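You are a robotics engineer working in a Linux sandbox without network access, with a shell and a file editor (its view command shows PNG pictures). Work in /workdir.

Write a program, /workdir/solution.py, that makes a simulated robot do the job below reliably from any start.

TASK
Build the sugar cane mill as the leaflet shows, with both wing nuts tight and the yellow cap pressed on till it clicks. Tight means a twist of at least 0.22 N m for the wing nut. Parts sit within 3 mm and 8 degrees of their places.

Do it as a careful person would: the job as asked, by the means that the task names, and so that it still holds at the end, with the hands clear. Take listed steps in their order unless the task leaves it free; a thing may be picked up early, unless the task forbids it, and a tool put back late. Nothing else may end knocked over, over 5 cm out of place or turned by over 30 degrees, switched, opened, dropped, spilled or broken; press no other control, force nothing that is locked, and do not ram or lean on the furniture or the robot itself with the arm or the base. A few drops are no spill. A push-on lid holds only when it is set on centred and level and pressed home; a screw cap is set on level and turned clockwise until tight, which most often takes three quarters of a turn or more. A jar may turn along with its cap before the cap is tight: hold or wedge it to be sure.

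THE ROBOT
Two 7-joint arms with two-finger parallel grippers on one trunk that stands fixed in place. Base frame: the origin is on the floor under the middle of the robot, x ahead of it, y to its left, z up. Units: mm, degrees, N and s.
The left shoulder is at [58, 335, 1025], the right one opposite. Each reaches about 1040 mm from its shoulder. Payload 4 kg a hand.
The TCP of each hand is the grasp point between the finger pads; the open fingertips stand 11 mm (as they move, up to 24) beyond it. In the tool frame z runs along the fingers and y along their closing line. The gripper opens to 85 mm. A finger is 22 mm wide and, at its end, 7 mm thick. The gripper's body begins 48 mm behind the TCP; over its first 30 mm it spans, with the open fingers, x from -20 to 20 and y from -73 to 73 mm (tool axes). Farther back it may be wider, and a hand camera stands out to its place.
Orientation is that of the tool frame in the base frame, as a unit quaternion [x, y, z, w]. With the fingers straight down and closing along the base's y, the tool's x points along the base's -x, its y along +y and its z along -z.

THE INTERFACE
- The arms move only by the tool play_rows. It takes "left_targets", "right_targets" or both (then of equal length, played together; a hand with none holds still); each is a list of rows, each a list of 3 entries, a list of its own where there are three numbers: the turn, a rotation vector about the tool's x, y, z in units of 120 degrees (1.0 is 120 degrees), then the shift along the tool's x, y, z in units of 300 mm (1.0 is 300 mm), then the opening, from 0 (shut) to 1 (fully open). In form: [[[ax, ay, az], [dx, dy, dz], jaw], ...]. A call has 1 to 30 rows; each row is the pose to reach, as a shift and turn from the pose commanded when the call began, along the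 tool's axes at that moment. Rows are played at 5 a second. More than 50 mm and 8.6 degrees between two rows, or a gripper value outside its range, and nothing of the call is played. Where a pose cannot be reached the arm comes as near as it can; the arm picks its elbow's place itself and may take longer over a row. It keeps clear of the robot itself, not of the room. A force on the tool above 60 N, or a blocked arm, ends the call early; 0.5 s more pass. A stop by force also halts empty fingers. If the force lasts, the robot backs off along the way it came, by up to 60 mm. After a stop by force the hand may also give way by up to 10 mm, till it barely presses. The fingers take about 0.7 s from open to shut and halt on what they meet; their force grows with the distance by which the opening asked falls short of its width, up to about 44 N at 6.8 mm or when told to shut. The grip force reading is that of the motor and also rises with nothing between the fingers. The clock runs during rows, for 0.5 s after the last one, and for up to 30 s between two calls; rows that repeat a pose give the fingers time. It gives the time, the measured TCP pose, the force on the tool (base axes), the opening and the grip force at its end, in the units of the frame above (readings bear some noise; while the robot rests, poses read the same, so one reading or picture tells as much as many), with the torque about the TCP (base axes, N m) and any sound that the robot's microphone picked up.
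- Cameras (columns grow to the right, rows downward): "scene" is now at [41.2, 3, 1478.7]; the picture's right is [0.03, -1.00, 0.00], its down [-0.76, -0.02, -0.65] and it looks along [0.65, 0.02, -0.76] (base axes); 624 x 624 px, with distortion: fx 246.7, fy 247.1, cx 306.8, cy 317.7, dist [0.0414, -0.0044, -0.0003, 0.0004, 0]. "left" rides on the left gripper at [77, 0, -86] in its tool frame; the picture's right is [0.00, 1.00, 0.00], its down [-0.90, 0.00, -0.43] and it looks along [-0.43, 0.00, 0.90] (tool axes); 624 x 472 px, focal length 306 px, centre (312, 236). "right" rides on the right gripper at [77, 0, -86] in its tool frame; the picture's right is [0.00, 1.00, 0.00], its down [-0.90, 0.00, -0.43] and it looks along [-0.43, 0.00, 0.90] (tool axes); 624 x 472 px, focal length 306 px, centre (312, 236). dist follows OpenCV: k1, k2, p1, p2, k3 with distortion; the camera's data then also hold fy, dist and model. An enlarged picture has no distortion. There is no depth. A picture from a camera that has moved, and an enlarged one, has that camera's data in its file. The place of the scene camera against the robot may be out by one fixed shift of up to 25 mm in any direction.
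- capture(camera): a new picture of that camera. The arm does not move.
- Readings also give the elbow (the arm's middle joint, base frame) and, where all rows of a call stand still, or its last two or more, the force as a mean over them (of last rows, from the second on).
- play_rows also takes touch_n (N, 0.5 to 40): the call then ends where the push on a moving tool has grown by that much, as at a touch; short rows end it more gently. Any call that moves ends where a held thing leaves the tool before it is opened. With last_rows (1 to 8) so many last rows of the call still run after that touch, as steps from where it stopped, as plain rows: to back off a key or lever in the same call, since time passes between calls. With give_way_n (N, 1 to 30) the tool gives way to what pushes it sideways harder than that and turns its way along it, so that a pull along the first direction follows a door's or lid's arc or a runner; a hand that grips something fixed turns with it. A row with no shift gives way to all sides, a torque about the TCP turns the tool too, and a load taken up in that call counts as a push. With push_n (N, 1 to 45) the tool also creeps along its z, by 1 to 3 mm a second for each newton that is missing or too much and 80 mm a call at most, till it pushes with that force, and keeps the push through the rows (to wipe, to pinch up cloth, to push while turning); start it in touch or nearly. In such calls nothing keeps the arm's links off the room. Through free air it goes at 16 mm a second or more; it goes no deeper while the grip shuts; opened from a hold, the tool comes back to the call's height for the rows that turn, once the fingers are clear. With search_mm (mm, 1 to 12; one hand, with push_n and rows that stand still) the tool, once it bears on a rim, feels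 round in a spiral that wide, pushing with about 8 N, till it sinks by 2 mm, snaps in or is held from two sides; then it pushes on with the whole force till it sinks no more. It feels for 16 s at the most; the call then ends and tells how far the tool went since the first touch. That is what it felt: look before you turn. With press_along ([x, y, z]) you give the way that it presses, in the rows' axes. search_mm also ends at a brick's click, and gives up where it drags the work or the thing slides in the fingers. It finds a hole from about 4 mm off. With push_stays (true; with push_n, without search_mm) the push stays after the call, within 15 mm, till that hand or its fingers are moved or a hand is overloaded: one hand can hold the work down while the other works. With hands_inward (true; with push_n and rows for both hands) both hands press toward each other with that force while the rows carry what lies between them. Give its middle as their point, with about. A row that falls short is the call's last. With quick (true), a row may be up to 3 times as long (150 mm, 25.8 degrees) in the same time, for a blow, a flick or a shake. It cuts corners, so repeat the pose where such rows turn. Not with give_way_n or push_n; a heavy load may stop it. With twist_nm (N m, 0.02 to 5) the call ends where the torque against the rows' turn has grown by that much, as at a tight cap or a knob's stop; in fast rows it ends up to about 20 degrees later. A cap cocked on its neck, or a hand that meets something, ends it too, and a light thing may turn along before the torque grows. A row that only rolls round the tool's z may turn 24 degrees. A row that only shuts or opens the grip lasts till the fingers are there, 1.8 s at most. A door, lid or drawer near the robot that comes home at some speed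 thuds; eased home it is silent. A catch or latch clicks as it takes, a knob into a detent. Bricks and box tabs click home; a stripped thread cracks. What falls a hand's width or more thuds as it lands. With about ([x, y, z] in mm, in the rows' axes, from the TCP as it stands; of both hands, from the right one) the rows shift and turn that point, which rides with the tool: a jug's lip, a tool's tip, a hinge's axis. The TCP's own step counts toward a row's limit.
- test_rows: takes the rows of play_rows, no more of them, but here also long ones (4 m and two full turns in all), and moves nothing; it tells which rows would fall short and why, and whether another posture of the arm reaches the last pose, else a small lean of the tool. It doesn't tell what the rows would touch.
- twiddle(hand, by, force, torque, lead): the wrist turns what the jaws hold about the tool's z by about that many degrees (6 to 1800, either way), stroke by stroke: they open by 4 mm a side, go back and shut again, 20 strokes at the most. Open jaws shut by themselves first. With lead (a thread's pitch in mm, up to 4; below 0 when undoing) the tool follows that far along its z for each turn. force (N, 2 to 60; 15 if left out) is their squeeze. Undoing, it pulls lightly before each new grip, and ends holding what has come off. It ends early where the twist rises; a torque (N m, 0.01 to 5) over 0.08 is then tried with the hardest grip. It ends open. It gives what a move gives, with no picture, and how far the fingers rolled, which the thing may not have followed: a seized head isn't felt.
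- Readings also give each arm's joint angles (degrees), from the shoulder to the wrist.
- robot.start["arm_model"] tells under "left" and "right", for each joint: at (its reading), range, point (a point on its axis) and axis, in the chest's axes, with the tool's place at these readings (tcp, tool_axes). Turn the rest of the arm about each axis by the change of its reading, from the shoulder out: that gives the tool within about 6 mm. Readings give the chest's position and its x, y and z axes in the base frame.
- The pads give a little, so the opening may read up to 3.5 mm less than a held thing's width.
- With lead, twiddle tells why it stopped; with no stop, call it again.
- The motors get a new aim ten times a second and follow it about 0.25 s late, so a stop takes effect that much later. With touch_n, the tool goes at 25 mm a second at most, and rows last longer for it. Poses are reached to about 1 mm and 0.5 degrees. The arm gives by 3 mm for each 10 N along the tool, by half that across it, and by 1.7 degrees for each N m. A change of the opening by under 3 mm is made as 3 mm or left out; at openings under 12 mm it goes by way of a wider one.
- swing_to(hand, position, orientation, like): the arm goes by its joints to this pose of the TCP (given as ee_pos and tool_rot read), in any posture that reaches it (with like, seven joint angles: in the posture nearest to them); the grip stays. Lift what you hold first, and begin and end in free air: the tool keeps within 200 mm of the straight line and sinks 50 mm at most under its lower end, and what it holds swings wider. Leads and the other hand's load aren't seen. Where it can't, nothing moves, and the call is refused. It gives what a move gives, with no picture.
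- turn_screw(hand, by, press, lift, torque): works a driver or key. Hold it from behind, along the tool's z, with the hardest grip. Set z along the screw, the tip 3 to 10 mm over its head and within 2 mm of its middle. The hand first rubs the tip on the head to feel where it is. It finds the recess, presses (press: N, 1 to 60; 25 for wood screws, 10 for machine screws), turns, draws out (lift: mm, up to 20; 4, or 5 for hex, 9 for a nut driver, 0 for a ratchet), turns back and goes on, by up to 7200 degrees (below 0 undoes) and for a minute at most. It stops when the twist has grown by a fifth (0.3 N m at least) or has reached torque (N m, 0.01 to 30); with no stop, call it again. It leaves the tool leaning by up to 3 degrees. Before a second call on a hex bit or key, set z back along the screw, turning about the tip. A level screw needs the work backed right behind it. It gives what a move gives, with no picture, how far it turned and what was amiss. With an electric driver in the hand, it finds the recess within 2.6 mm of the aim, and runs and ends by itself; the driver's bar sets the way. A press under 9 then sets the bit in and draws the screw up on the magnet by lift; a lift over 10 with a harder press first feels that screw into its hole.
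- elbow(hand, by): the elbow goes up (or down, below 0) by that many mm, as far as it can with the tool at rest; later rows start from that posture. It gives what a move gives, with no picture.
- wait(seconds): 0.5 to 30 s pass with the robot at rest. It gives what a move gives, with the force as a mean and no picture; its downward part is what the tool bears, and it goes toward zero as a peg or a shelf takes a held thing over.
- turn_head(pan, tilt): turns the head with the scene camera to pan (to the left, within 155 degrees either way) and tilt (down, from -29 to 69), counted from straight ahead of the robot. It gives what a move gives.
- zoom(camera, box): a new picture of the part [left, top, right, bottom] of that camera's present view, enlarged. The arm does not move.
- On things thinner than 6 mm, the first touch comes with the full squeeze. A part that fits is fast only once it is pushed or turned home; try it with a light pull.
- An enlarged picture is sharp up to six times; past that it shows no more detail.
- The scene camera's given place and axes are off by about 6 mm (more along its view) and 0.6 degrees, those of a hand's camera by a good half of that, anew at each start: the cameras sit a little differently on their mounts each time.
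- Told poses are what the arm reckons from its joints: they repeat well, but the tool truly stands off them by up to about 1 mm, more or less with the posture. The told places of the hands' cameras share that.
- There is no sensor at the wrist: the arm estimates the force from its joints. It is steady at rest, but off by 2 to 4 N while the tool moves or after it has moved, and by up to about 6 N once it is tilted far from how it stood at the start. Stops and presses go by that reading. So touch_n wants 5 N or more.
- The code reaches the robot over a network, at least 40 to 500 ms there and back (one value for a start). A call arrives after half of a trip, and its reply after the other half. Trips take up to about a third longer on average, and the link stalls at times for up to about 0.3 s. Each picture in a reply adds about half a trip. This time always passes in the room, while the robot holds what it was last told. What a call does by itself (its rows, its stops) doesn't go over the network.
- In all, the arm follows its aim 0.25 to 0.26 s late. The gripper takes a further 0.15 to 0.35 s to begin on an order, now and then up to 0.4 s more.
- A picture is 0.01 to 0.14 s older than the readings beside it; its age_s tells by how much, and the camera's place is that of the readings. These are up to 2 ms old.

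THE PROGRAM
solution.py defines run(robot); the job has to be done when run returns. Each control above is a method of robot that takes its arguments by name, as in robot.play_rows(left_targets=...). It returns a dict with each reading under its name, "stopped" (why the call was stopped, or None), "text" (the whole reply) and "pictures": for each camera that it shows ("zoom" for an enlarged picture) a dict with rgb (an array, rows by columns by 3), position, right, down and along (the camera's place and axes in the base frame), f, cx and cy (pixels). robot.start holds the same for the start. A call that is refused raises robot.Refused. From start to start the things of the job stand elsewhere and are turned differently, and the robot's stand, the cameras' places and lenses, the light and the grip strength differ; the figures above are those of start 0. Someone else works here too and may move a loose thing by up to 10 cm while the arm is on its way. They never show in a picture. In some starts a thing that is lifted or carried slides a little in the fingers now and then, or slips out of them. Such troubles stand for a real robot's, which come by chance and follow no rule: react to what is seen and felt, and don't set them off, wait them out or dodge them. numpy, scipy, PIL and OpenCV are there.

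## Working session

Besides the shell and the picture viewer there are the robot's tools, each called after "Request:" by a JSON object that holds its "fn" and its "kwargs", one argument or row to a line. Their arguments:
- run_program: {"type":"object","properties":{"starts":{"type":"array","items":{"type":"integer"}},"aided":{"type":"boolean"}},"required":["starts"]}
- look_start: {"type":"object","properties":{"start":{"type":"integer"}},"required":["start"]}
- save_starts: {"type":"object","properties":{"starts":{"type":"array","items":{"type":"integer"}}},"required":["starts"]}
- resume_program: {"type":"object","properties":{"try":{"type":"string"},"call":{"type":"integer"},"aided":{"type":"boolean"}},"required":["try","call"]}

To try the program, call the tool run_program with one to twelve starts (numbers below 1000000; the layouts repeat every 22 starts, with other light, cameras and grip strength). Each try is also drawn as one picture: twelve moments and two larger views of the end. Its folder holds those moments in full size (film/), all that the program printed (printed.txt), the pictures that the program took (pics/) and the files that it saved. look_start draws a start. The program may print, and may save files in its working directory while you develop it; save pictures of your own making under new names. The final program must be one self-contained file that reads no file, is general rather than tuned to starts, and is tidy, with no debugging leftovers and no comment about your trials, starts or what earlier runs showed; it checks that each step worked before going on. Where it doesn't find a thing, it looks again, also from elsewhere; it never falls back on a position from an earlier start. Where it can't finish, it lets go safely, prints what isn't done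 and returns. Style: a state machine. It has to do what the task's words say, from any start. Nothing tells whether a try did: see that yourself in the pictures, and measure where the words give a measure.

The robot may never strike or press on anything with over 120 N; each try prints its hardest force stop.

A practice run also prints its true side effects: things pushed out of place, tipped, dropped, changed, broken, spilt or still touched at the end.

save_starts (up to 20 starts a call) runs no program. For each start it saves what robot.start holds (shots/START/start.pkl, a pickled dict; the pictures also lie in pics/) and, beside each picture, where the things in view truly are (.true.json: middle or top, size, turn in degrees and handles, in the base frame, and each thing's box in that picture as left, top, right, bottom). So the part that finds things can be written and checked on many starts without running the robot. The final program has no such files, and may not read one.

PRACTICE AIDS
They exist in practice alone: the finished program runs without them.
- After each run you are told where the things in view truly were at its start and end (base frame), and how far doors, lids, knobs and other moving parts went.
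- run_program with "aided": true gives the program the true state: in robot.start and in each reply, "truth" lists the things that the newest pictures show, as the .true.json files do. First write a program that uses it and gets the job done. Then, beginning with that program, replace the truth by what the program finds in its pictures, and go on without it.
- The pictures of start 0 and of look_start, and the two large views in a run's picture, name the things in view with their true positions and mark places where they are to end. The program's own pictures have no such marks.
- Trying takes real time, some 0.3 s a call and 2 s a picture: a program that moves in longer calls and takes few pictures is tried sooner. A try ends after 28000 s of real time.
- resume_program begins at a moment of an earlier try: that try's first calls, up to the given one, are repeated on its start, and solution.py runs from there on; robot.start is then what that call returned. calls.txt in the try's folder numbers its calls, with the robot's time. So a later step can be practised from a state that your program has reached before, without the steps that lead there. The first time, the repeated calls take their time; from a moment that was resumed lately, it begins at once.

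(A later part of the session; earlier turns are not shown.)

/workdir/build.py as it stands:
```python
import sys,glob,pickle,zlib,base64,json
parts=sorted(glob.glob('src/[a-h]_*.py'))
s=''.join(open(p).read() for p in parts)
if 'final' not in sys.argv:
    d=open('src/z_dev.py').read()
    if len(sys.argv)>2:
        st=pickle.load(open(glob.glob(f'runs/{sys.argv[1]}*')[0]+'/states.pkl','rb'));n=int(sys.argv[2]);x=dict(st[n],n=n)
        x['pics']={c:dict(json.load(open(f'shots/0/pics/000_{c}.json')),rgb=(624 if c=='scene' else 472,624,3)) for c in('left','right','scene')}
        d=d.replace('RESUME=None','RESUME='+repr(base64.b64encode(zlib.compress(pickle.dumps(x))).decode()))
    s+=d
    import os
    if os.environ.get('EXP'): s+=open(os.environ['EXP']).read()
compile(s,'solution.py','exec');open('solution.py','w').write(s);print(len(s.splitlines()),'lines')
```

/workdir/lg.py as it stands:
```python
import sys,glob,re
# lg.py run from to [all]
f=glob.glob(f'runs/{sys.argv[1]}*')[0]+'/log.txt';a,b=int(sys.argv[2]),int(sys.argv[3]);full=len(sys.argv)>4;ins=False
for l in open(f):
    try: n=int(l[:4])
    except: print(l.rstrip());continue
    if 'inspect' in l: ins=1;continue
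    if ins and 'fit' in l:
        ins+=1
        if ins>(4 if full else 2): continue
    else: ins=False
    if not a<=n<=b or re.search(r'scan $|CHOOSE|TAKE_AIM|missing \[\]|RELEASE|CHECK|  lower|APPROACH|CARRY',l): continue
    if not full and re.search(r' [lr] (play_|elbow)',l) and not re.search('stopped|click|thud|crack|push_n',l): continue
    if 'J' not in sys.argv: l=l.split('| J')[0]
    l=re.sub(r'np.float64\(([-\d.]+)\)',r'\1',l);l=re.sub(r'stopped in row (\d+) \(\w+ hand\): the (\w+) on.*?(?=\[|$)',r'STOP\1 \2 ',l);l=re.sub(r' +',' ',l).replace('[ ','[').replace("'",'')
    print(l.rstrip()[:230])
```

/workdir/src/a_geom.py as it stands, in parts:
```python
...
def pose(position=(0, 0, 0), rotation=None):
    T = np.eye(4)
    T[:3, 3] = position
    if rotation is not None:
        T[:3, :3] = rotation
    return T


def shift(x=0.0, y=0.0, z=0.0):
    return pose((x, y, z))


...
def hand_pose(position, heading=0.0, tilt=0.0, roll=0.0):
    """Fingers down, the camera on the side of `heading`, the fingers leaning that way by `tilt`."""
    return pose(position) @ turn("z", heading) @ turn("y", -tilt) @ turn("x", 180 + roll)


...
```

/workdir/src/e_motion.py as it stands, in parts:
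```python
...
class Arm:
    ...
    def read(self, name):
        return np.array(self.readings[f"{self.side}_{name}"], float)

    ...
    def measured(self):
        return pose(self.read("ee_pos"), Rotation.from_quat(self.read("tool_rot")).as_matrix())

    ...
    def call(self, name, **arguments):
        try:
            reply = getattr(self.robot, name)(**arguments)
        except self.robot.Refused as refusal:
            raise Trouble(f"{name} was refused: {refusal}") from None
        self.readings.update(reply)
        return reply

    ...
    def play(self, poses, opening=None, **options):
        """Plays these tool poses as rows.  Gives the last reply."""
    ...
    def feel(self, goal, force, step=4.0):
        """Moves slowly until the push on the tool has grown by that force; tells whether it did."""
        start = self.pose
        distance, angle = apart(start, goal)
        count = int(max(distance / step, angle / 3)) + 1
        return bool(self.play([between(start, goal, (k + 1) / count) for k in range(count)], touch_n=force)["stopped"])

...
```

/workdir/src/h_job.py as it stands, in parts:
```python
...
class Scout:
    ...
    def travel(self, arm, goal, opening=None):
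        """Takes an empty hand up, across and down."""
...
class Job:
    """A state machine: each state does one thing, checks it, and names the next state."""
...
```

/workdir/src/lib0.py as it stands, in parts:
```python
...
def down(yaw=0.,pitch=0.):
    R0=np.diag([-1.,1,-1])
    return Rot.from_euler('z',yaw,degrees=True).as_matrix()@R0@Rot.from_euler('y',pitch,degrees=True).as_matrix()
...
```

Request:
{"fn": "resume_program", "kwargs": {
  "try": "015_start3",
  "call": 395
}}

```text
start 3: the program ran to its end; ended at 1585 s after 469 calls; force stops 1, the hardest at 88 N; side effects: none; picture: runs/017_start3/film.png
truly, at the start (base frame, mm): brass bush middle [765.0, 327.0, 729.0], turned -133.0 degrees; short roller middle [690.0, 267.0, 782.0], turned 160.0 degrees; red gear wheel middle [512.0, 1.0, 731.0], turned 38.0 degrees; brass bush middle [483.0, -248.0, 729.0], turned -123.0 degrees; long drive roller middle [659.0, 451.0, 796.0], turned 27.0 degrees; red gear wheel middle [710.0, -351.0, 731.0], turned -12.0 degrees; brass bush middle [511.0, -134.0, 729.0], turned 68.0 degrees; short roller middle [689.0, 358.0, 782.0], turned -61.0 degrees; red gear wheel middle [583.0, -392.0, 731.0], turned -17.0 degrees; cane guide middle [546.0, 203.0, 759.0], turned 3.0 degrees; top beam middle [777.0, 10.0, 728.0], turned -107.0 degrees; mill crank middle [584.0, -260.0, 755.0], turned 167.0 degrees; wing nut middle [501.0, 85.0, 730.0], turned -116.0 degrees; wing nut middle [517.0, 483.0, 730.0], turned -50.0 degrees; yellow shaft cap middle [845.0, -316.0, 728.0], turned 22.0 degrees
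truly, at the end (base frame, mm): short roller middle [640.0, -65.0, 815.0], turned 106.0 degrees; red gear wheel middle [640.0, -11.0, 867.0], turned -7.0 degrees; long drive roller middle [640.0, -10.0, 829.0], turned -5.0 degrees; red gear wheel middle [640.0, -65.0, 867.0], turned 22.0 degrees; short roller middle [640.0, 44.0, 815.0], turned -72.0 degrees; red gear wheel middle [640.0, 44.0, 867.0], turned 23.0 degrees; cane guide middle [598.0, 16.0, 795.0], turned -90.0 degrees; top beam middle [640.0, -11.0, 848.0], turned -90.0 degrees; mill crank middle [684.0, -14.0, 911.0], turned -5.0 degrees; wing nut middle [640.0, -126.0, 866.0], turned -163.0 degrees; wing nut middle [640.0, 106.0, 866.0], turned -62.0 degrees; yellow shaft cap middle [640.0, -11.0, 904.0], turned 23.0 degrees; pan support middle [590.0, 870.0, 742.0], turned -94.0 degrees; wooden roller holder middle [541.0, 313.0, 731.0], turned -87.0 degrees
setback 558 insert the crank does not go into its place
setback 566 insert the crank does not go on its shaft
setback 574 insert the crank does not go on its shaft
setback 584 insert the crank does not go into its place
setback 631 check the cap does not sit in its place
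setback 650 release the right arm did not get there: None
setback 670 check the cap does not sit in its place
setback 690 check the cap does not sit in its place
setback 710 check the cap does not sit in its place
setback 730 check the cap does not sit in its place
setback 749 release the right arm did not get there: None
setback 768 release the right arm did not get there: None
setback 787 release the right arm did not get there: None
setback 862 choose the right arm has no free way
Not done: step 9, the cap is not mounted.
Not done: the right arm has no free way.
end: calls 864 time 1585.4 real 1205 cpu 109
```

```bash
cd /workdir && python lg.py 017 395 660 | grep -v "SCREW\|REGRIP" | cut -c1-200 | awk '!(/fit wing nut/ && NR>12 && NR<50)'
```

```text
 395 762.8 plan wing nut [517.6 481.8 730.3] lean0 left w 18 tilt 0 roll 0 open 34 cost0.5 seat [0. 116. 96.] cpu0.4
 400 771.7 fit wing nut 0.76 611 [0. -0. -0. -0. -0. -0.]
 400 771.7 plan wing nut [517.6 481.7 730.3] lean0 left w 18 tilt 0 roll 0 open 34 cost-2.0 seat [0. 116. 96.] cpu0.2
 400 771.7 GRASP wing nut
 405 783.6 fit wing nut 0.81 511 [-0.1 0. -0.4 0.3 -0.7 0.7]
 406 783.6 fit site 0.61 199 [-1.1 0.9 0. -0. -0. 0. ]
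 406 783.6 INSERT wing nut
 409 786.8 fit wing nut 0.79 512 [0.2 0. -0.2 -0.1 0.1 -0.1]
 411 789.8 l play_ 5 {touch_n: 9.0} [639.8 105.3 890.1] w18.1 F [-1.1 -0.6 2. ] Tz0.24 STOP5 force
 411 789.8 -> 8.26
 414 795.8 fit wing nut 0.71 611 [0.7 0.5 0. -0. -0. 3. ]
 414 795.8 fit wing nut 0.72 612 [0.9 0.5 -0.1 -0.3 -0.6 3. ]
 473 991.5 l play_ 30 {twist_nm: 0.5} [640.4 104.5 883.7] w18.1 F [-0.5 -0.6 1.4] Tz0.00 stopped in row 25 (left hand): the torque grew by the amount asked; the commanded pose is now the measured one 
 473 991.5 TIGHTEN
 474 992.5 twist [0.04]
 475 993.4 twist [0.04, 0.27]
 476 994.4 twist [0.04, 0.27, 0.34]
 477 995.4 twist [0.04, 0.27, 0.34, 0.54]
 478 996.3 twist [0.04, 0.27, 0.34, 0.54, 0.71]
 481 999.0 plan gear [511.5 -0.4 731.5] lean0 left w 26 tilt 10 roll 0 open 42 cost0.2 seat [0. 0. 96.] cpu1.0
 484 1004.9 fit gear 0.73 900 [-0. -0. -0. 0. -0. -0.]
 484 1004.9 plan gear [511.6 -0.5 731.3] lean0 left w 26 tilt 10 roll 0 open 42 cost-1.7 seat [0. 0. 96.] cpu0.9
 484 1004.9 GRASP gear
 489 1019.4 fit gear 0.74 900 [-0.1 0. -0.6 0.1 0.2 0.2]
 490 1019.4 fit site 0.79 343 [-0.9 0.3 0. 0. -0. 1.9]
 490 1019.4 INSERT gear
 493 1023.0 fit gear 0.74 900 [0. -0. -0. -0. 0.1 -0. ]
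 495 1027.9 -> 3.96
 496 1028.8 -> 0.36
 499 1032.0 fit gear 0.75 900 [0. -0.5 -0. -0. -0. 0.1]
 499 1032.0 fit gear 0.76 900 [0.1 -0.5 -0.2 -0.2 -0.4 0. ]
 499 1032.0 plan gear [711.3 -352.9 731.3] lean0 right w 26 tilt 0 roll 0 open 42 cost0.5 seat [0. -54. 96.] cpu0.8
 504 1044.6 fit gear 0.81 900 [0. 0. 0. -0. -0. -0.]
 504 1044.6 plan gear [709.1 -351.9 731.3] lean0 right w 26 tilt 0 roll 0 open 42 cost-2.0 seat [0. -54. 96.] cpu0.8
 504 1044.6 GRASP gear
 509 1059.7 fit gear 0.79 900 [2.6 0. -0.6 -0. 0.4 0.1]
 510 1059.7 fit site 0.71 174 [-0.4 1. 0. -0. -0. 1.7]
 511 1059.7 fit gear 0.66 900 [-1.2 1.2 0. -0. -0. 0.1]
 511 1059.7 INSERT gear
 514 1064.8 fit gear 0.76 900 [0. -0. -0.1 -0. 0.1 -0. ]
 516 1067.9 -> 13.12
 518 1070.2 -> 0.63
 521 1073.8 fit gear 0.69 900 [-1.5 -0. 0. 0. -0. -0.1]
 521 1073.8 fit gear 0.78 900 [-1. 0.2 1.3 0. -0.2 -0.1]
 521 1073.8 plan gear [581. -392.9 731.3] lean0 right w 26 tilt 10 roll 0 open 42 cost0.2 seat [0. 54. 96.] cpu0.3
 524 1079.8 fit gear 0.80 900 [0. 0. 0. -0. -0. 0.]
 524 1079.8 plan gear [582. -393. 731.3] lean0 right w 26 tilt 10 roll 0 open 42 cost-1.8 seat [0. 54. 96.] cpu0.3
 524 1079.8 GRASP gear
 529 1094.6 fit gear 0.79 900 [1.8 0. -0.1 -0.2 0.2 0.2]
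 530 1094.6 fit site 0.66 208 [0. -0.1 0. -0. -0. 3.1]
 531 1094.6 fit gear 0.65 417 [-0.4 -0.7 0. -0. -0. 0.3]
 531 1094.6 INSERT gear
 534 1099.6 fit gear 0.77 900 [-0.4 0. 2.5 0.1 0.1 -0.1]
 536 1102.5 -> 13.08
 538 1104.8 -> 0.69
 541 1108.4 fit gear 0.70 900 [-1. -0.4 0. 0. 0. 0.2]
 541 1108.4 fit gear 0.81 900 [-0.7 0. 1.7 0. -0.3 0.2]
 541 1108.4 plan crank [582.9 -260.5 755.7] lean0 right w 26 tilt 0 roll 0 open 42 cost3.2 seat [0. 0. 118.] cpu0.3
 544 1115.1 fit crank 0.70 605 [-0. 0. 0. -0. -0. 0.]
 544 1115.1 plan crank [583.9 -261. 755.7] lean0 right w 26 tilt 10 roll 0 open 42 cost1.7 seat [0. 0. 118.] cpu0.2
 544 1115.1 GRASP crank
 550 1132.2 fit crank 0.74 506 [1.9 -0.3 -1.5 1.3 2.3 1.2]
 551 1132.2 fit site 0.65 530 [-1.4 1.4 -0. -0. -0. 2.5]
 551 1132.2 INSERT crank
 554 1135.6 fit crank 0.74 495 [0.5 -0. -0.5 0. 0.3 0.1]
 556 1139.0 -> 5.94
 558 1141.2 r play_ 3 {touch_n: 9.0} [638.3 -10.4 906.6] w25.9 F [4.1 -0.8 0.4] Tz0.16 STOP3 force
 558 1141.2 -> 3.96
 558 1141.2 setback the crank does not go into its place
 560 1143.2 fit crank 0.73 502 [0. 0. 0.6 0.3 0.6 -0.1]
 561 1143.2 fit site 0.71 542 [-1.7 0.9 0. -0. -0. -1. ]
 561 1143.2 INSERT crank
 564 1146.6 fit crank 0.75 492 [0.1 -0. -0.2 0. -0.2 0. ]
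 566 1149.8 r play_ 7 {touch_n: 9.0} [636.9 -10.2 922.1] w25.9 F [0.4 -2.3 0.5] Tz0.07 STOP6 force
 566 1149.8 -> 19.1
 566 1149.8 setback the crank does not go on its shaft
 568 1151.7 fit crank 0.73 500 [0.1 -0. 0.4 0.1 0.1 -0. ]
 569 1151.7 fit site 0.74 541 [-1.2 1.3 0. -0. -0. -2. ]
 569 1151.7 INSERT crank
 572 1155.1 fit crank 0.74 495 [0.2 -0. -0.3 -0. -0.1 0. ]
 574 1157.8 r play_ 7 {touch_n: 9.0} [635.2 -10.5 933.6] w25.9 F [2. -1.5 -0.7] Tz0.06 STOP4 force
 574 1157.8 -> 30.45
 574 1157.8 setback the crank does not go on its shaft
 576 1159.4 fit crank 0.74 495 [-0. -0. 0.1 0. -0. -0. ]
 577 1159.4 fit site 0.70 541 [-1.8 1.4 0. -0. -0. -1.9]
 577 1159.4 INSERT crank
 580 1162.8 fit crank 0.75 495 [-0.1 0. 0.1 -0. -0.1 0. ]
 582 1166.1 -> 5.81
 584 1167.8 -> 3.64
 584 1167.8 setback the crank does not go into its place
 584 1167.8 PUT_ASIDE
 585 1169.1 SET_DOWN
 587 1174.2 fit crank 0.79 515 [0.6 0.1 0.6 0.7 0.9 -0.3]
 590 1178.2 r play_ 8 {touch_n: 7.0} [518.7 -8.7 748.7] w25.9 F [0.3 -0.3 2.1] Tz-0.02 STOP7 force
 590 1178.2 -> 2.79
 592 1180.9 plan crank [520.5 37.8 755.3] lean0 right w 26 tilt 10 roll 0 open 42 cost-1.4 seat [0. 0. 118.] cpu0.3
 595 1184.2 fit crank 0.74 582 [-0.8 0.1 0. -0. -0. 1.1]
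 595 1184.2 plan crank [519.5 34.5 755.3] lean0 right w 26 tilt 10 roll 0 open 42 cost-1.4 seat [0. 0. 118.] cpu0.3
 595 1184.2 GRASP crank
 600 1197.8 fit crank 0.73 516 [2.3 -0.1 -0.2 0.5 0.6 0.4]
 601 1197.8 fit site 0.58 543 [-1.6 1.2 -0. 0. 0. 0.3]
 601 1197.8 INSERT crank
 604 1201.3 fit crank 0.73 498 [-0. 0. -0. -0. -0.1 -0. ]
 606 1204.7 -> 3.86
 608 1206.4 -> 1.58
 611 1209.9 fit crank 0.66 564 [-1.3 -0.2 -0. 0. -0. -0.8]
 611 1209.9 fit crank 0.66 578 [-0.5 -0.1 1.5 0.5 -0.2 -0.8]
 611 1209.9 plan cap [845.8 -317.1 728.8] lean0 right w 24 tilt 20 roll 0 open 40 cost0.6 seat [0. 0. 134.5] cpu0.2
 614 1215.9 fit cap 0.88 316 [0. 0. -0. -0. 0. 0.]
 614 1215.9 plan cap [844.6 -316. 728.8] lean0 right w 24 tilt 20 roll 0 open 40 cost-1.4 seat [0. 0. 134.5] cpu0.2
 614 1215.9 GRASP cap
 619 1228.2 fit cap 0.95 300 [2.2 -0. -0.4 -0.1 0.3 -0.3]
 620 1228.2 fit site 0.65 522 [-1.7 0.2 -0. -0. -0. 3.5]
 620 1228.2 INSERT cap
 623 1231.8 fit cap 0.94 299 [0.1 0. -0.1 -0. 0.1 -0.1]
 625 1235.1 r play_ 5 {touch_n: 9.0} [634.1 -14.8 924.7] w24.1 F [0.2 -1.7 2.7] Tz0.21 STOP5 force
 625 1235.1 -> 2.97
 625 1235.1 PRESS_HOME
 625 1235.1 press 45
 626 1237.3 r play_ 8 {push_n: np.int64(45)} [635.9 -13.4 918.4] w24.1 F [-8.7 -6.2 43.3] Tz0.29 snap
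 626 1237.3 height -3.1228344357745073
 628 1239.3 r play_ 1 {touch_n: 9.0} [636.3 -13.4 918.6] w24.1 F [-0.4 -1.9 2. ] Tz0.24 stopped in row 1 (right hand): the arm was blocked (hand on something outside); the commanded pose is now the me
 628 1239.3 -> -3.15
 631 1241.8 fit cap 0.65 316 [0.7 1. 0. 0. -0. -0.1]
 631 1241.8 fit cap 0.92 316 [1.3 1.1 2.7 0.2 -0.4 -0. ]
 631 1241.8 setback the cap does not sit in its place
 631 1241.8 plan cap [640. -10.9 906. ] lean0 right w 24 tilt 10 roll 0 open 40 cost-1.9 seat [0. 0. 134.5] cpu0.2
 634 1245.5 fit cap 0.76 323 [-0. -0. 0. 0. -0. -0.1]
 634 1245.5 plan cap [640.1 -10.5 906. ] lean0 right w 24 tilt 10 roll 0 open 40 cost-1.9 seat [0. 0. 134.5] cpu0.2
 634 1245.5 GRASP cap
 639 1254.0 fit cap 0.97 275 [0.8 -0. -0.2 0. 2.1 0. ]
 640 1254.0 fit site 0.69 497 [-2.4 0.7 -0. 0. 0. -1. ]
 640 1254.0 INSERT cap
 643 1257.5 fit cap 0.95 275 [0.1 -0. -0.1 0.1 0.2 0.1]
 645 1260.5 -> 2.78
 645 1260.5 PRESS_HOME
 645 1260.5 press 45
 646 1262.6 r play_ 8 {push_n: np.int64(45)} [638.8 -11. 918.1] w24.1 F [-8.6 -5.4 44.1] Tz0.16 snap
 646 1262.6 height -4.261472637548991
 648 1264.3 -> -4.43
 650 1268.3 setback the right arm did not get there: None
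 650 1268.3 plan cap [638.1 -11.5 899.3] lean0 right w 24 tilt 10 roll 0 open 40 cost0.1 seat [0. 0. 134.5] cpu0.2
 653 1270.8 fit cap 0.66 269 [0. -0. 0. -0. 0. -0.1]
 653 1270.8 plan cap [638. -11.8 899.3] lean0 right w 24 tilt 10 roll 0 open 40 cost-1.9 seat [0. 0. 134.5] cpu0.2
 653 1270.8 GRASP cap
 658 1279.6 fit cap 0.97 263 [4. -0. -4.8 -0.1 2.5 -0.2]
 659 1279.6 fit site 0.67 497 [-2.4 0.3 -0. -0. -0. -0. ]
 659 1279.6 INSERT cap
```

View /workdir/runs/017_start3/film.png

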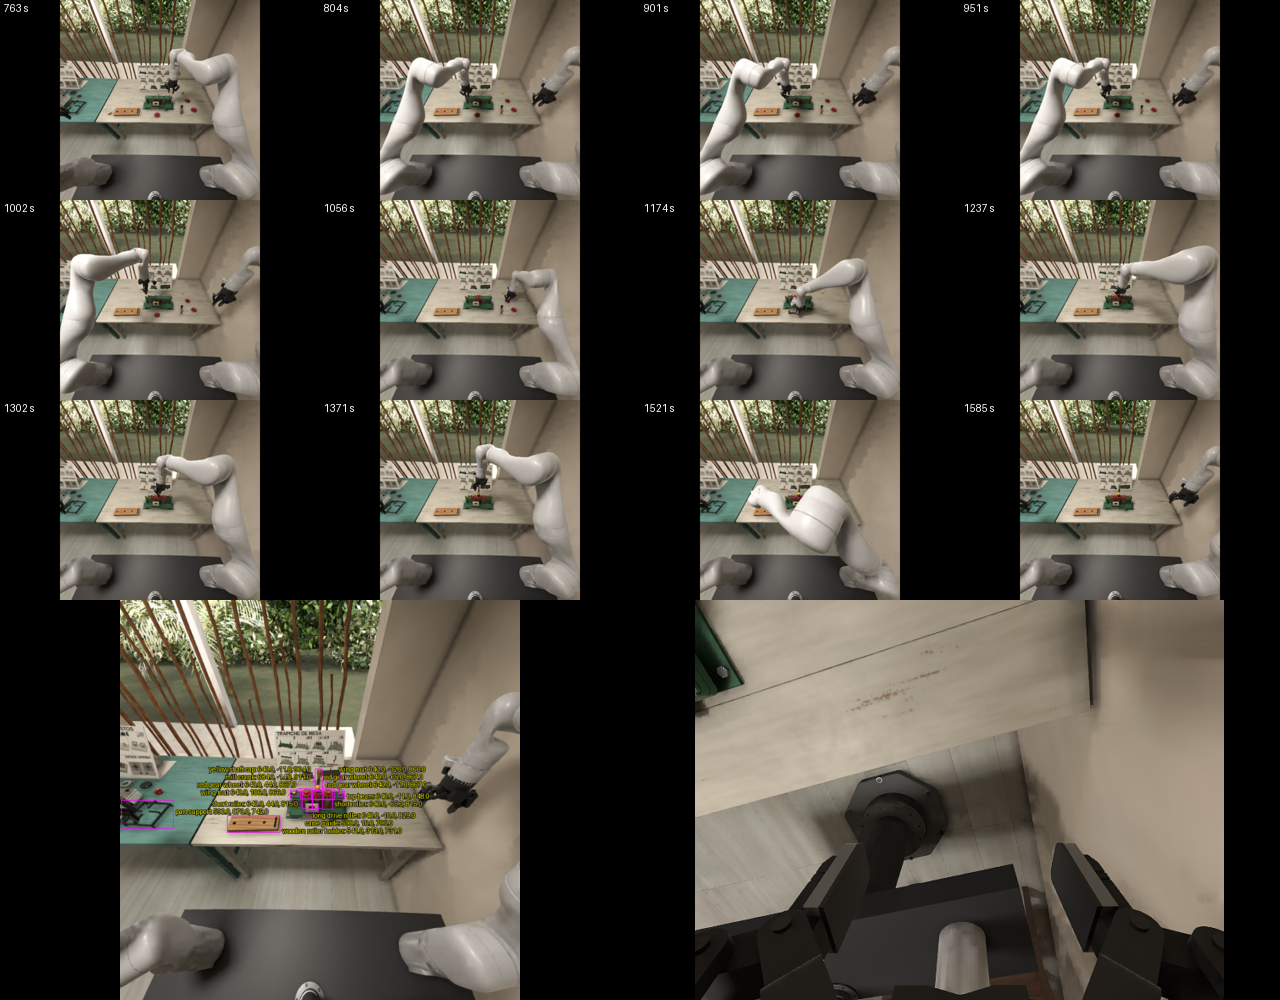

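```bash
cd /workdir && python lg.py 017 547 610 all J | grep -v "fit\|INSERT" | cut -c1-200; python lg.py 017 622 652 all | grep " r "| cut -c1-200; grep -n "force on\|88" runs/017_start3/log.txt | grep -v touch_n | grep -i stopped | cut -c1-330
```

```text
 547 1123.6 r play_ 1 [627.2 -271.9 747.6] w25.9 F [0.6 -1.1 1.6] Tz0.07 | J [-9 63 -27 66 21 65 135] nom [3 60 0 66 -5 63 151] E [428 -394 1218]
 548 1130.4 r play_ 30 [627.2 -33. 947.8] w25.9 F [0. -1. 0.3] Tz0.12 | J [33 43 9 62 -3 66 -16] nom [29 43 0 62 4 66 -20] E [303 -178 1333]
 549 1132.2 r play_ 6 [617.1 9.8 948.2] w25.9 F [1.6 -3. -0.9] Tz0.12 | J [41 47 16 54 -5 73 -45] nom [35 47 0 53 8 73 -52] E [297 -129 1309]
 552 1134.9 r play_ 4 [636.9 -10.8 946.9] w25.9 F [0. 0.4 -0.2] Tz0.04 | J [37 50 14 49 -5 77 -38] nom [32 50 0 49 6 77 -44] E [320 -140 1295]
 553 1135.6 r play_ 1 [635.6 -10.3 939.5] w25.9 F [0.2 -0.6 -0.2] Tz0.08 | J [37 50 14 50 -5 76 -38] nom [32 50 0 49 6 76 -44] E [321 -139 1294]
 555 1137.0 r play_ 1 [636.2 -10.4 935.3] w25.9 F [-0.3 -1.6 -0.3] Tz0.14 | J [37 51 14 49 -5 77 -38] nom [32 51 0 49 6 77 -44] E [324 -139 1291]
 556 1139.0 r play_ 7 {touch_n: 9.0} [638.8 -10.2 908.6] w25.9 F [6.1 -0.1 1.8] Tz0.10 | J [37 52 14 52 -5 72 -38] nom [32 51 0 52 6 72 -45] E [326 -135 1286]
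 556 1139.0 -> 5.94
 557 1139.7 r play_ 1 [638.4 -10.6 906.9] w25.9 F [5.9 -1.5 -0.9] Tz0.18 | J [38 52 15 52 -6 72 -41] nom [32 51 0 52 7 72 -48] E [325 -132 1285]
 558 1141.2 r play_ 3 {touch_n: 9.0} [638.3 -10.4 906.6] w25.9 F [4.1 -0.8 0.4] Tz0.16 STOP3 force [38 51 15 53 -6 71 -41] nom [32 51 0 53 7 71 -48] E [324 -133 1287]
 558 1141.2 -> 3.96
 558 1141.2 setback the crank does not go into its place
 559 1143.2 r play_ 7 [612.7 12.2 946.5] w25.9 F [1.2 -2.5 -0.2] Tz0.03 | J [40 50 15 48 -5 80 -44] nom [35 50 0 48 7 80 -50] E [311 -125 1293]
 562 1145.9 r play_ 4 [635.9 -10.3 946.8] w25.9 F [-2.2 0.2 -1.3] Tz0.14 | J [37 51 15 46 -6 80 -41] nom [32 51 0 45 6 80 -47] E [327 -137 1287]
 563 1146.6 r play_ 1 [636. -10.3 938.6] w25.9 F [-0.8 -0.2 -0.6] Tz0.15 | J [37 52 14 47 -6 79 -41] nom [32 51 0 46 6 79 -47] E [327 -136 1286]
 565 1148.0 r play_ 1 [635.7 -10.7 934.9] w25.9 F [-0.6 -0.3 -0.7] Tz0.17 | J [37 51 15 48 -6 78 -42] nom [32 51 0 48 6 78 -47] E [326 -136 1287]
 566 1149.8 r play_ 7 {touch_n: 9.0} [636.9 -10.2 922.1] w25.9 F [0.4 -2.3 0.5] Tz0.07 STOP6 force [37 51 14 50 -6 75 -42] nom [32 51 0 50 6 75 -48] E [325 -135 1287]
 566 1149.8 -> 19.1
 566 1149.8 setback the crank does not go on its shaft
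 567 1151.7 r play_ 6 [613.2 10.8 945.7] w25.9 F [1.4 -0.3 -1.9] Tz0.12 | J [40 50 14 48 -5 79 -44] nom [35 50 0 48 6 79 -50] E [311 -127 1294]
 570 1154.3 r play_ 4 [634.9 -10.3 946.5] w25.9 F [-0.2 -2.2 -1.8] Tz0.09 | J [37 52 14 45 -6 81 -42] nom [32 51 0 45 6 81 -48] E [328 -136 1285]
 571 1155.1 r play_ 1 [635. -10.6 938.1] w25.9 F [-0.5 0.4 -1.9] Tz0.12 | J [37 52 14 47 -5 79 -42] nom [32 51 0 47 6 79 -48] E [327 -136 1286]
 573 1156.4 r play_ 1 [635.2 -10.4 934.3] w25.9 F [0.2 -0.7 -0.1] Tz0.09 | J [37 52 14 47 -5 79 -42] nom [32 51 0 47 6 79 -48] E [327 -135 1285]
 574 1157.8 r play_ 7 {touch_n: 9.0} [635.2 -10.5 933.6] w25.9 F [2. -1.5 -0.7] Tz0.06 STOP4 force [37 51 14 48 -5 78 -43] nom [32 51 0 48 6 78 -48] E [326 -135 1287]
 574 1157.8 -> 30.45
 574 1157.8 setback the crank does not go on its shaft
 575 1159.4 r play_ 5 [614.6 11.6 947.2] w25.9 F [0.6 -0.3 -1. ] Tz0.03 | J [40 50 15 48 -5 80 -45] nom [35 50 0 48 6 79 -51] E [312 -127 1293]
 578 1162.0 r play_ 4 [636. -9.1 947.1] w25.9 F [0.5 -0.1 -1.5] Tz0.13 | J [37 51 14 45 -5 80 -43] nom [32 51 0 45 6 80 -48] E [327 -137 1286]
 579 1162.8 r play_ 1 [635. -8.9 939.4] w25.9 F [0.6 0. 0.7] Tz0.17 | J [37 51 14 47 -5 79 -43] nom [32 51 0 47 6 79 -48] E [326 -136 1287]
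 581 1164.2 r play_ 1 [635.5 -9.4 934.4] w25.9 F [0.1 0.1 -0.1] Tz0.21 | J [37 52 14 47 -5 78 -43] nom [32 51 0 47 6 78 -48] E [327 -135 1285]
 582 1166.1 r play_ 7 {touch_n: 9.0} [638. -9.9 909.1] w25.9 F [5.4 -1.4 3.1] Tz0.20 | J [37 52 14 51 -5 74 -43] nom [32 52 0 50 7 74 -49] E [329 -132 1281]
 582 1166.1 -> 5.81
 583 1166.9 r play_ 1 [637.9 -9.9 909.1] w25.9 F [6.2 0.4 1.7] Tz0.18 | J [37 52 14 50 -5 74 -42] nom [32 52 0 50 7 74 -48] E [329 -131 1281]
 584 1167.8 r play_ 2 {touch_n: 9.0} [637.9 -9.9 906.9] w25.9 F [3.7 -0.9 8.6] Tz0.19 | J [38 52 14 52 -5 73 -42] nom [32 52 0 52 7 73 -48] E [327 -132 1283]
 584 1167.8 -> 3.64
 584 1167.8 setback the crank does not go into its place
 584 1167.8 PUT_ASIDE
 585 1169.1 r play_ 3 [635.7 -9.7 929. ] w25.9 F [2.1 -1.1 -2.9] Tz-0.05 | J [37 52 14 48 -5 78 -42] nom [32 52 0 48 7 78 -48] E [327 -135 1285]
 585 1169.1 SET_DOWN
 586 1174.2 r play_ 22 [519.6 -8.3 768.8] w25.9 F [0.1 -0.8 -1.1] Tz0.11 | J [26 49 -12 89 10 37 35] nom [33 48 0 89 -5 36 47] E [346 -196 1303]
 588 1175.5 r play_ 1 [519.5 -9.1 769.6] w25.9 F [-0.1 -1. -1.7] Tz-0.01 | J [27 49 -11 89 10 37 34] nom [33 48 0 89 -4 37 45] E [344 -192 1303]
 589 1176.3 r play_ 1 [518.3 -9. 765.6] w25.9 F [0.3 0.2 0.6] Tz0.12 | J [27 49 -11 89 10 36 34] nom [34 48 0 90 -4 36 45] E [343 -189 1302]
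 590 1178.2 r play_ 8 {touch_n: 7.0} [518.7 -8.7 748.7] w25.9 F [0.3 -0.3 2.1] Tz-0.02 STOP7 force [28 51 -10 89 10 34 34] nom [34 50 0 90 -4 34 45] E [351 -185 1292]
 590 1178.2 -> 2.79
 591 1179.4 r play_ 1 [518.7 -8.7 748.7] w39.2 F [0.5 0.1 1.6] Tz-0.02 | J [28 51 -10 89 10 34 34] nom [34 50 0 90 -4 34 45] E [351 -185 1292]
 592 1180.9 r play_ 5 [519.4 -9. 804.1] w39.2 F [0.2 -1. -1.4] Tz-0.13 | J [27 45 -12 88 9 41 34] nom [34 44 0 88 -3 41 44] E [329 -201 1321]
 592 1180.9 plan crank [520.5 37.8 755.3] lean0 right w 26 tilt 10 roll 0 open 42 cost-1.4 seat [0. 0. 118.] cpu0.3
 593 1182.4 r play_ 3 [519.4 -8. 827.2] w39.2 F [-0.1 0.4 -1. ] Tz-0.06 | J [26 43 -12 87 9 44 34] nom [34 42 0 87 -3 44 44] E [320 -207 1331]
 594 1184.2 r play_ 6 [520.1 -6.9 801.6] w65.9 F [1.4 -0.9 1.2] Tz0.08 | J [22 46 -15 89 7 39 38] nom [31 45 0 89 -11 39 52] E [341 -222 1319]
 595 1184.2 plan crank [519.5 34.5 755.3] lean0 right w 26 tilt 10 roll 0 open 42 cost-1.4 seat [0. 0. 118.] cpu0.3
 595 1184.2 GRASP crank
 596 1187.9 r play_ 1 [519. -10.4 802. ] w42.2 F [1.5 -0.8 1.8] Tz0.02 | J [22 46 -15 90 6 39 38] nom [31 44 0 90 -11 39 52] E [340 -224 1320]
 597 1190.9 r play_ 12 {touch_n: 8.0} [518.3 -10.6 746.9] w42.2 F [0.5 -1.4 1. ] Tz0.00 | J [22 51 -14 91 8 32 38] nom [31 50 0 91 -13 32 54] E [363 -210 1291]
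 598 1192.6 r play_ 1 [518.7 -10.4 747.5] w25.9 F [-0.3 -1.7 3.1] Tz0.02 | J [22 51 -14 90 8 32 38] nom [31 50 0 91 -13 33 55] E [364 -211 1290]
 599 1197.8 r play_ 23 [617.4 9.4 947.9] w25.9 F [-0.8 -0.6 -0.5] Tz0.15 | J [41 47 14 54 -3 73 -46] nom [35 47 0 54 8 73 -52] E [298 -132 1310]
 602 1200.5 r play_ 4 [635.8 -9.4 947.5] w25.9 F [0.1 -0.2 -1. ] Tz-0.04 | J [38 49 14 51 -4 75 -42] nom [32 49 0 50 7 75 -47] E [315 -141 1301]
 603 1201.3 r play_ 1 [635.1 -9.5 939.4] w25.9 F [0.7 -0.8 0.6] Tz0.31 | J [38 49 14 52 -4 74 -42] nom [32 49 0 52 7 74 -48] E [315 -140 1300]
 605 1202.7 r play_ 1 [634.8 -9.6 935.8] w25.9 F [0.3 0.1 0.2] Tz0.09 | J [38 49 14 53 -3 72 -42] nom [33 49 0 53 8 73 -48] E [314 -139 1301]
 606 1204.7 r play_ 7 {touch_n: 9.0} [636.1 -10. 908.1] w25.9 F [4. -0.2 -0.6] Tz0.22 | J [38 50 14 56 -3 68 -42] nom [32 50 0 56 8 68 -48] E [317 -136 1296]
 606 1204.7 -> 3.86
 607 1205.4 r play_ 1 [636. -9.9 908.1] w25.9 F [4.5 -0.6 -0.2] Tz0.10 | J [38 50 14 56 -4 68 -43] nom [33 50 0 56 8 69 -49] E [317 -135 1295]
 608 1206.4 r play_ 2 {touch_n: 9.0} [635.7 -10.3 905.8] w25.9 F [1.9 -1.4 6.9] Tz0.03 | J [38 50 14 57 -4 67 -43] nom [32 49 0 57 8 67 -50] E [316 -135 1296]
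 608 1206.4 -> 1.58
 609 1208.4 r play_ 1 [635.7 -10.4 905.7] w35.9 F [1.2 -0.7 1.1] Tz0.10 | J [38 50 14 57 -4 67 -43] nom [32 49 0 57 8 67 -50] E [316 -135 1296]
 610 1209.9 r play_ 5 [635.1 -9.8 955.5] w35.9 F [1.8 -0.8 -0.4] Tz0.16 | J [38 48 14 51 -4 76 -43] nom [32 48 0 50 7 76 -48] E [312 -142 1304]
 622 1231.8 r play_ 1 [633.6 -15.1 941. ] w24.1 F [0.5 -1.4 -0.6] Tz0.19
 624 1233.2 r play_ 1 [633.8 -15. 936.6] w24.1 F [0.3 -1.5 0.8] Tz0.23
 625 1235.1 r play_ 5 {touch_n: 9.0} [634.1 -14.8 924.7] w24.1 F [0.2 -1.7 2.7] Tz0.21 STOP5 force
 626 1237.3 r play_ 8 {push_n: np.int64(45)} [635.9 -13.4 918.4] w24.1 F [-8.7 -6.2 43.3] Tz0.29 snap
 627 1238.0 r play_ 1 [635.9 -13.4 918.4] w24.1 F [-8.2 -5.8 47.5] Tz0.28
 628 1239.3 r play_ 1 {touch_n: 9.0} [636.3 -13.4 918.6] w24.1 F [-0.4 -1.9 2. ] Tz0.24 stopped in row 1 (right hand): the arm was blocked (hand on something outside); the commanded pose is now the me
 629 1240.3 r play_ 1 [637.2 -13.4 917.2] w34.0 F [1. -0.6 -0.6] Tz0.17
 630 1241.8 r play_ 5 [637.2 -13.2 973.1] w34.0 F [1.1 -1.5 0. ] Tz0.11
 632 1243.8 r play_ 1 [637.2 -13.3 972.6] w34.0 F [0.8 -1.2 0.2] Tz0.09
 633 1245.5 r play_ 6 [638.4 -11.5 979.8] w64.0 F [0.2 -1.1 -0.3] Tz-0.06
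 635 1248.3 r play_ 2 [638.4 -11.5 980.1] w40.0 F [0.2 -1.3 -0.7] Tz-0.02
 636 1251.0 r play_ 11 {touch_n: 8.0} [638.6 -11.5 924.6] w40.0 F [-0.2 -0.8 1.9] Tz0.07
 637 1252.2 r play_ 1 [638.3 -11.7 924.1] w24.1 F [1.3 -1. 1.2] Tz0.10
 638 1254.0 r play_ 6 [609. -12.8 949.1] w24.1 F [-0.3 -0.9 0.8] Tz0.00 pop
 641 1256.8 r play_ 4 [636.4 -12.1 948.9] w24.1 F [0.6 -1.7 0.1] Tz0.08
 642 1257.5 r play_ 1 [636.4 -13.2 941.5] w24.1 F [1. -1. 2.] Tz0.12
 644 1258.9 r play_ 1 [635.8 -12.6 936.9] w24.1 F [0.6 -1.9 1.7] Tz0.17
 645 1260.5 r play_ 5 {touch_n: 9.0} [637.4 -11.6 925.2] w24.1 F [0.5 -1.1 10.1] Tz0.04
 646 1262.6 r play_ 8 {push_n: np.int64(45)} [638.8 -11. 918.1] w24.1 F [-8.6 -5.4 44.1] Tz0.16 snap
 647 1263.4 r play_ 1 [638.8 -11. 918.1] w24.1 F [-7.9 -5.1 43. ] Tz0.15
 648 1264.3 r play_ 1 {touch_n: 9.0} [639.3 -10.9 918. ] w24.1 F [0. -0.4 39.2] Tz0.19
 649 1266.8 r play_ 1 [639.3 -11.1 918.3] w34.0 F [-0.8 0. 1.5] Tz-0.02
 650 1268.3 r play_ 5 [634.4 -14. 939.7] w34.0 F [-0.3 -1.7 -1. ] Tz0.06
 651 1269.5 r play_ 1 [634.9 -13.8 942.8] w34.0 F [1.2 -1.1 -1.2] Tz0.00
 652 1270.8 r play_ 4 [636.4 -12.4 974.4] w64.0 F [1.6 -2.5 -0.3] Tz-0.03
130: 473  991.5       l play_ 30 {'twist_nm': np.float64(0.5)} [640.4 104.5 883.7] w18.1 F [-0.5 -0.6  1.4] Tz0.00 stopped in row 25 (left hand): the torque grew by the amount asked; the commanded pose is now the measured one   yaw-80.5 | J [ 17  51 -10  58   8  72  54] nom [21 50  0 58  0 71 59] E [ 373  240 1291]
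527: 668 1291.1       r play_ 1  [629.3 -16.4 890.3] w34.4 F [-0.1 -1.8  5.4] Tz0.10 stopped in row 1 (right hand): the force on the tool passed its limit at 88 N (the readings are from after the stop); the commanded pose is now the measured one    | J [28 50 -2 58  2 67  0] nom [29 50  0 58  0 67  1] E [ 348 -185 1295]
```

```bash
cd /workdir && python lg.py 009 1 140 | grep -A3 "INSERT bush" | grep -v "fit\|--" | head; python lg.py 009 1 140 | grep -e "->" | head; cp solution.py /tmp/sol_dev.py
cat > solution.py <<'E'
import numpy as np
from scipy.spatial.transform import Rotation as Ro
np.set_printoptions(precision=1,suppress=True)
def run(robot):
    r=robot.start
    R=Ro.from_quat(r['right_tool_rot']).as_matrix();down=-R[2]
    def show(n,r): print(n,r['time'],np.array(r['right_ee_pos']),np.array(r['right_wrist_force']),r['right_grip_width'],repr(r.get('heard')),r['stopped'])
    def rows(ds,jaw=0): return [[[0,0,0],(down*d/300).tolist(),jaw] for d in ds]
    show('start',r)
    for k in range(12):
        r=robot.play_rows(right_targets=rows([1,2,2]));show('step',r)
        if r['right_wrist_force'][2]>42 or r['stopped']: break
    r=robot.play_rows(right_targets=rows([.5,1,1.5,2,2.5,3,3.5,4,4.5,5]),touch_n=3);show('touch',r)
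    r=robot.wait(seconds=1);show('wait',r)
    r=robot.play_rows(right_targets=rows([0]*8),push_n=40,press_along=down.tolist());show('push',r);print(r['text'][-700:])
    r=robot.wait(seconds=1);show('wait',r)
    r=robot.play_rows(right_targets=rows([0,0]));show('zero',r)
    for k in range(5):
        r=robot.play_rows(right_targets=rows([-2,-4,-4]));show('back',r)
        if r['right_wrist_force'][2]<3: break
E
```

```text
 23 77.7 INSERT bush
 25 77.7 setback the bush has shifted too far in the fingers
 45 113.2 INSERT bush
 70 153.3 INSERT bush
 94 190.7 INSERT bush
 35 90.9 -> 1.07
 59 126.2 -> 0.87
 84 165.2 -> 0.93
 104 199.5 -> 1.0
 128 238.0 -> 0.64
```

Request:
{"fn": "resume_program", "kwargs": {
  "try": "017_start3",
  "call": 625
}}

```text
start 3: the program ran to its end; ended at 1250 s after 18 calls; force stops 0; side effects: none; picture: runs/018_start3/film.png
truly, at the start (base frame, mm): brass bush middle [765.0, 327.0, 729.0], turned -133.0 degrees; short roller middle [690.0, 267.0, 782.0], turned 160.0 degrees; red gear wheel middle [512.0, 1.0, 731.0], turned 38.0 degrees; brass bush middle [483.0, -248.0, 729.0], turned -123.0 degrees; long drive roller middle [659.0, 451.0, 796.0], turned 27.0 degrees; red gear wheel middle [710.0, -351.0, 731.0], turned -12.0 degrees; brass bush middle [511.0, -134.0, 729.0], turned 68.0 degrees; short roller middle [689.0, 358.0, 782.0], turned -61.0 degrees; red gear wheel middle [583.0, -392.0, 731.0], turned -17.0 degrees; cane guide middle [546.0, 203.0, 759.0], turned 3.0 degrees; top beam middle [777.0, 10.0, 728.0], turned -107.0 degrees; mill crank middle [584.0, -260.0, 755.0], turned 167.0 degrees; wing nut middle [501.0, 85.0, 730.0], turned -116.0 degrees; wing nut middle [517.0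, 483.0, 730.0], turned -50.0 degrees; yellow shaft cap middle [845.0, -316.0, 728.0], turned 22.0 degrees
truly, at the end (base frame, mm): short roller middle [640.0, -65.0, 815.0], turned 25.0 degrees; red gear wheel middle [640.0, -11.0, 867.0], turned 81.0 degrees; long drive roller middle [640.0, -11.0, 829.0], turned 88.0 degrees; red gear wheel middle [641.0, -65.0, 867.0], turned -63.0 degrees; short roller middle [640.0, 43.0, 815.0], turned -160.0 degrees; red gear wheel middle [640.0, 42.0, 867.0], turned -65.0 degrees; cane guide middle [598.0, 17.0, 795.0], turned -90.0 degrees; top beam middle [640.0, -11.0, 848.0], turned -90.0 degrees; mill crank middle [526.0, 46.0, 733.0], turned 100.0 degrees; wing nut middle [640.0, 106.0, 866.0], turned -62.0 degrees; yellow shaft cap middle [845.0, -316.0, 728.0], turned 22.0 degrees; pan support middle [590.0, 870.0, 742.0], turned -94.0 degrees
start 1226.2 [ 264.5  -52.8 1074.7] [ 0.7 -0.7  2.1] 0.0 None None
step 1227.3 [ 263.9  -52.5 1072.9] [ 1.1 -0.9  1.8] 0.0 None None
step 1228.5 [ 263.6  -52.6 1070.7] [ 1.  -1.2  1.8] 0.0 None None
step 1229.7 [ 263.8  -52.5 1068.1] [ 1.2 -0.4  1.9] 0.0 None None
step 1230.8 [ 263.8  -52.3 1066.6] [0.3 0.  1.8] 0.0 None None
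step 1232.0 [ 263.8  -52.2 1064.9] [ 0.4 -0.5  2.1] 0.0 None None
step 1233.2 [ 264.1  -52.4 1062.9] [ 0.1 -0.2  2.5] 0.0 None None
step 1234.3 [ 263.9  -52.1 1060.9] [ 0.2 -0.4  2.2] 0.0 None None
step 1235.5 [ 263.9  -52.3 1058.3] [-0.1 -0.8  2.9] 0.0 None None
step 1236.7 [ 264.1  -52.  1057. ] [-0.1 -0.1  2.5] 0.0 None None
step 1237.8 [ 264.1  -51.9 1054.8] [ 0.  -1.   2.5] 0.0 None None
step 1239.0 [ 264.   -52.1 1052.7] [-0.1 -1.   1.9] 0.0 None None
step 1240.1 [ 264.2  -51.9 1050.8] [-0.8 -0.7  1.6] 0.0 None None
touch 1242.7 [ 264.   -52.2 1045.5] [-0.1  0.4  2. ] 0.0 None None
wait 1244.2 [ 264.   -52.1 1045.6] [-0.1  0.4  2.1] 0.0 None None
push 1246.4 [264.  -51.8 997.6] [0.7 0.8 0.6] 0.0 None None
0.06]
left_grip_width: 36.3
left_gripper_force: 0.0
left_joint angles: [-27.8, 15.0, 22.1, 97.5, -5.8, 68.5, 6.4]
left_elbow: [156.1, 386.9, 1430.9]
right_ee_pos: [264.0, -51.8, 997.6]
right_tool_rot: [0.555, 0.819, -0.053, -0.138]
right_wrist_force: [0.7, 0.8, 0.6]
right_mean force: [0.43, 0.33, 1.0]
right_ft_torque: [-0.18, -0.04, 0.34]
right_grip_width: 0.0
right_gripper_force: 23.1
right_joint angles: [16.1, 17.8, -32.7, 100.5, -5.6, 72.7, 65.6]
right_elbow: [182.2, -301.1, 1425.9]
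right joints allow a turn about the tool's z of: [260.0, -190.0]
chest position: [-0.1, -0.0, 1024.8]
chest axes: [[1.0, 0.0, 0.0], [0.0, 1.0, 0.0], [0.0, 0.0, 1.0]]
head pan, tilt: [1.6, 50.0]
stops so far: 1
wait 1248.0 [264.1 -51.9 997.8] [0.7 0.8 0.4] 0.0 None None
zero 1248.9 [264.1 -51.9 997.8] [0.5 0.6 0.3] 0.0 None None
back 1250.1 [ 264.2  -52.  1001.4] [ 0.3 -0.3 -0.7] 0.0 None None
```

```bash
cd /workdir && cat > e3.py <<'E'

def choose(self):
    sc=self.scout;arm=sc.arms[1]
    def show(n):
        r=arm.readings;print(n,r['time'],arm.measured[:3,3],'cmd',arm.pose[:3,3],arm.read('wrist_force'),r.get('stopped'))
    tool=hand_pose([480,-120,790],30,15);sc.travel(arm,tool,0)
    arm.feel(shift(z=-60)@tool,9);show('touch')
    for k in range(10):
        arm.play([shift(z=-d)@arm.pose for d in (1.5,3,3)]);show('step')
        if arm.read('wrist_force')[2]>42 or arm.readings['stopped']: break
    arm.play([shift(z=d)@arm.pose for d in (6,12,18,24,30)]);show('up')
    arm.feel(shift(z=-40)@arm.pose,9);show('touch')
    arm.feel(shift(z=-40)@arm.pose,40,step=1.4);show('touch40')
    arm.call('wait',seconds=1);show('wait')
    arm.play([shift(z=d)@arm.pose for d in (6,12,18)]);show('up')
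    arm.feel(shift(z=-40)@arm.pose,9);show('touch')
    r=arm.play([arm.pose]*8,push_n=45,press_along=(-arm.pose[2,:3]).tolist());show('push');print(r['text'][:300])
    arm.call('wait',seconds=1);show('wait')
    for k in range(6):
        arm.play([shift(z=d)@arm.pose for d in (3,6,6)]);show('back')
    return None
Job.choose=choose
E
EXP=e3.py python build.py 009 309
```

```text
2144 lines
```

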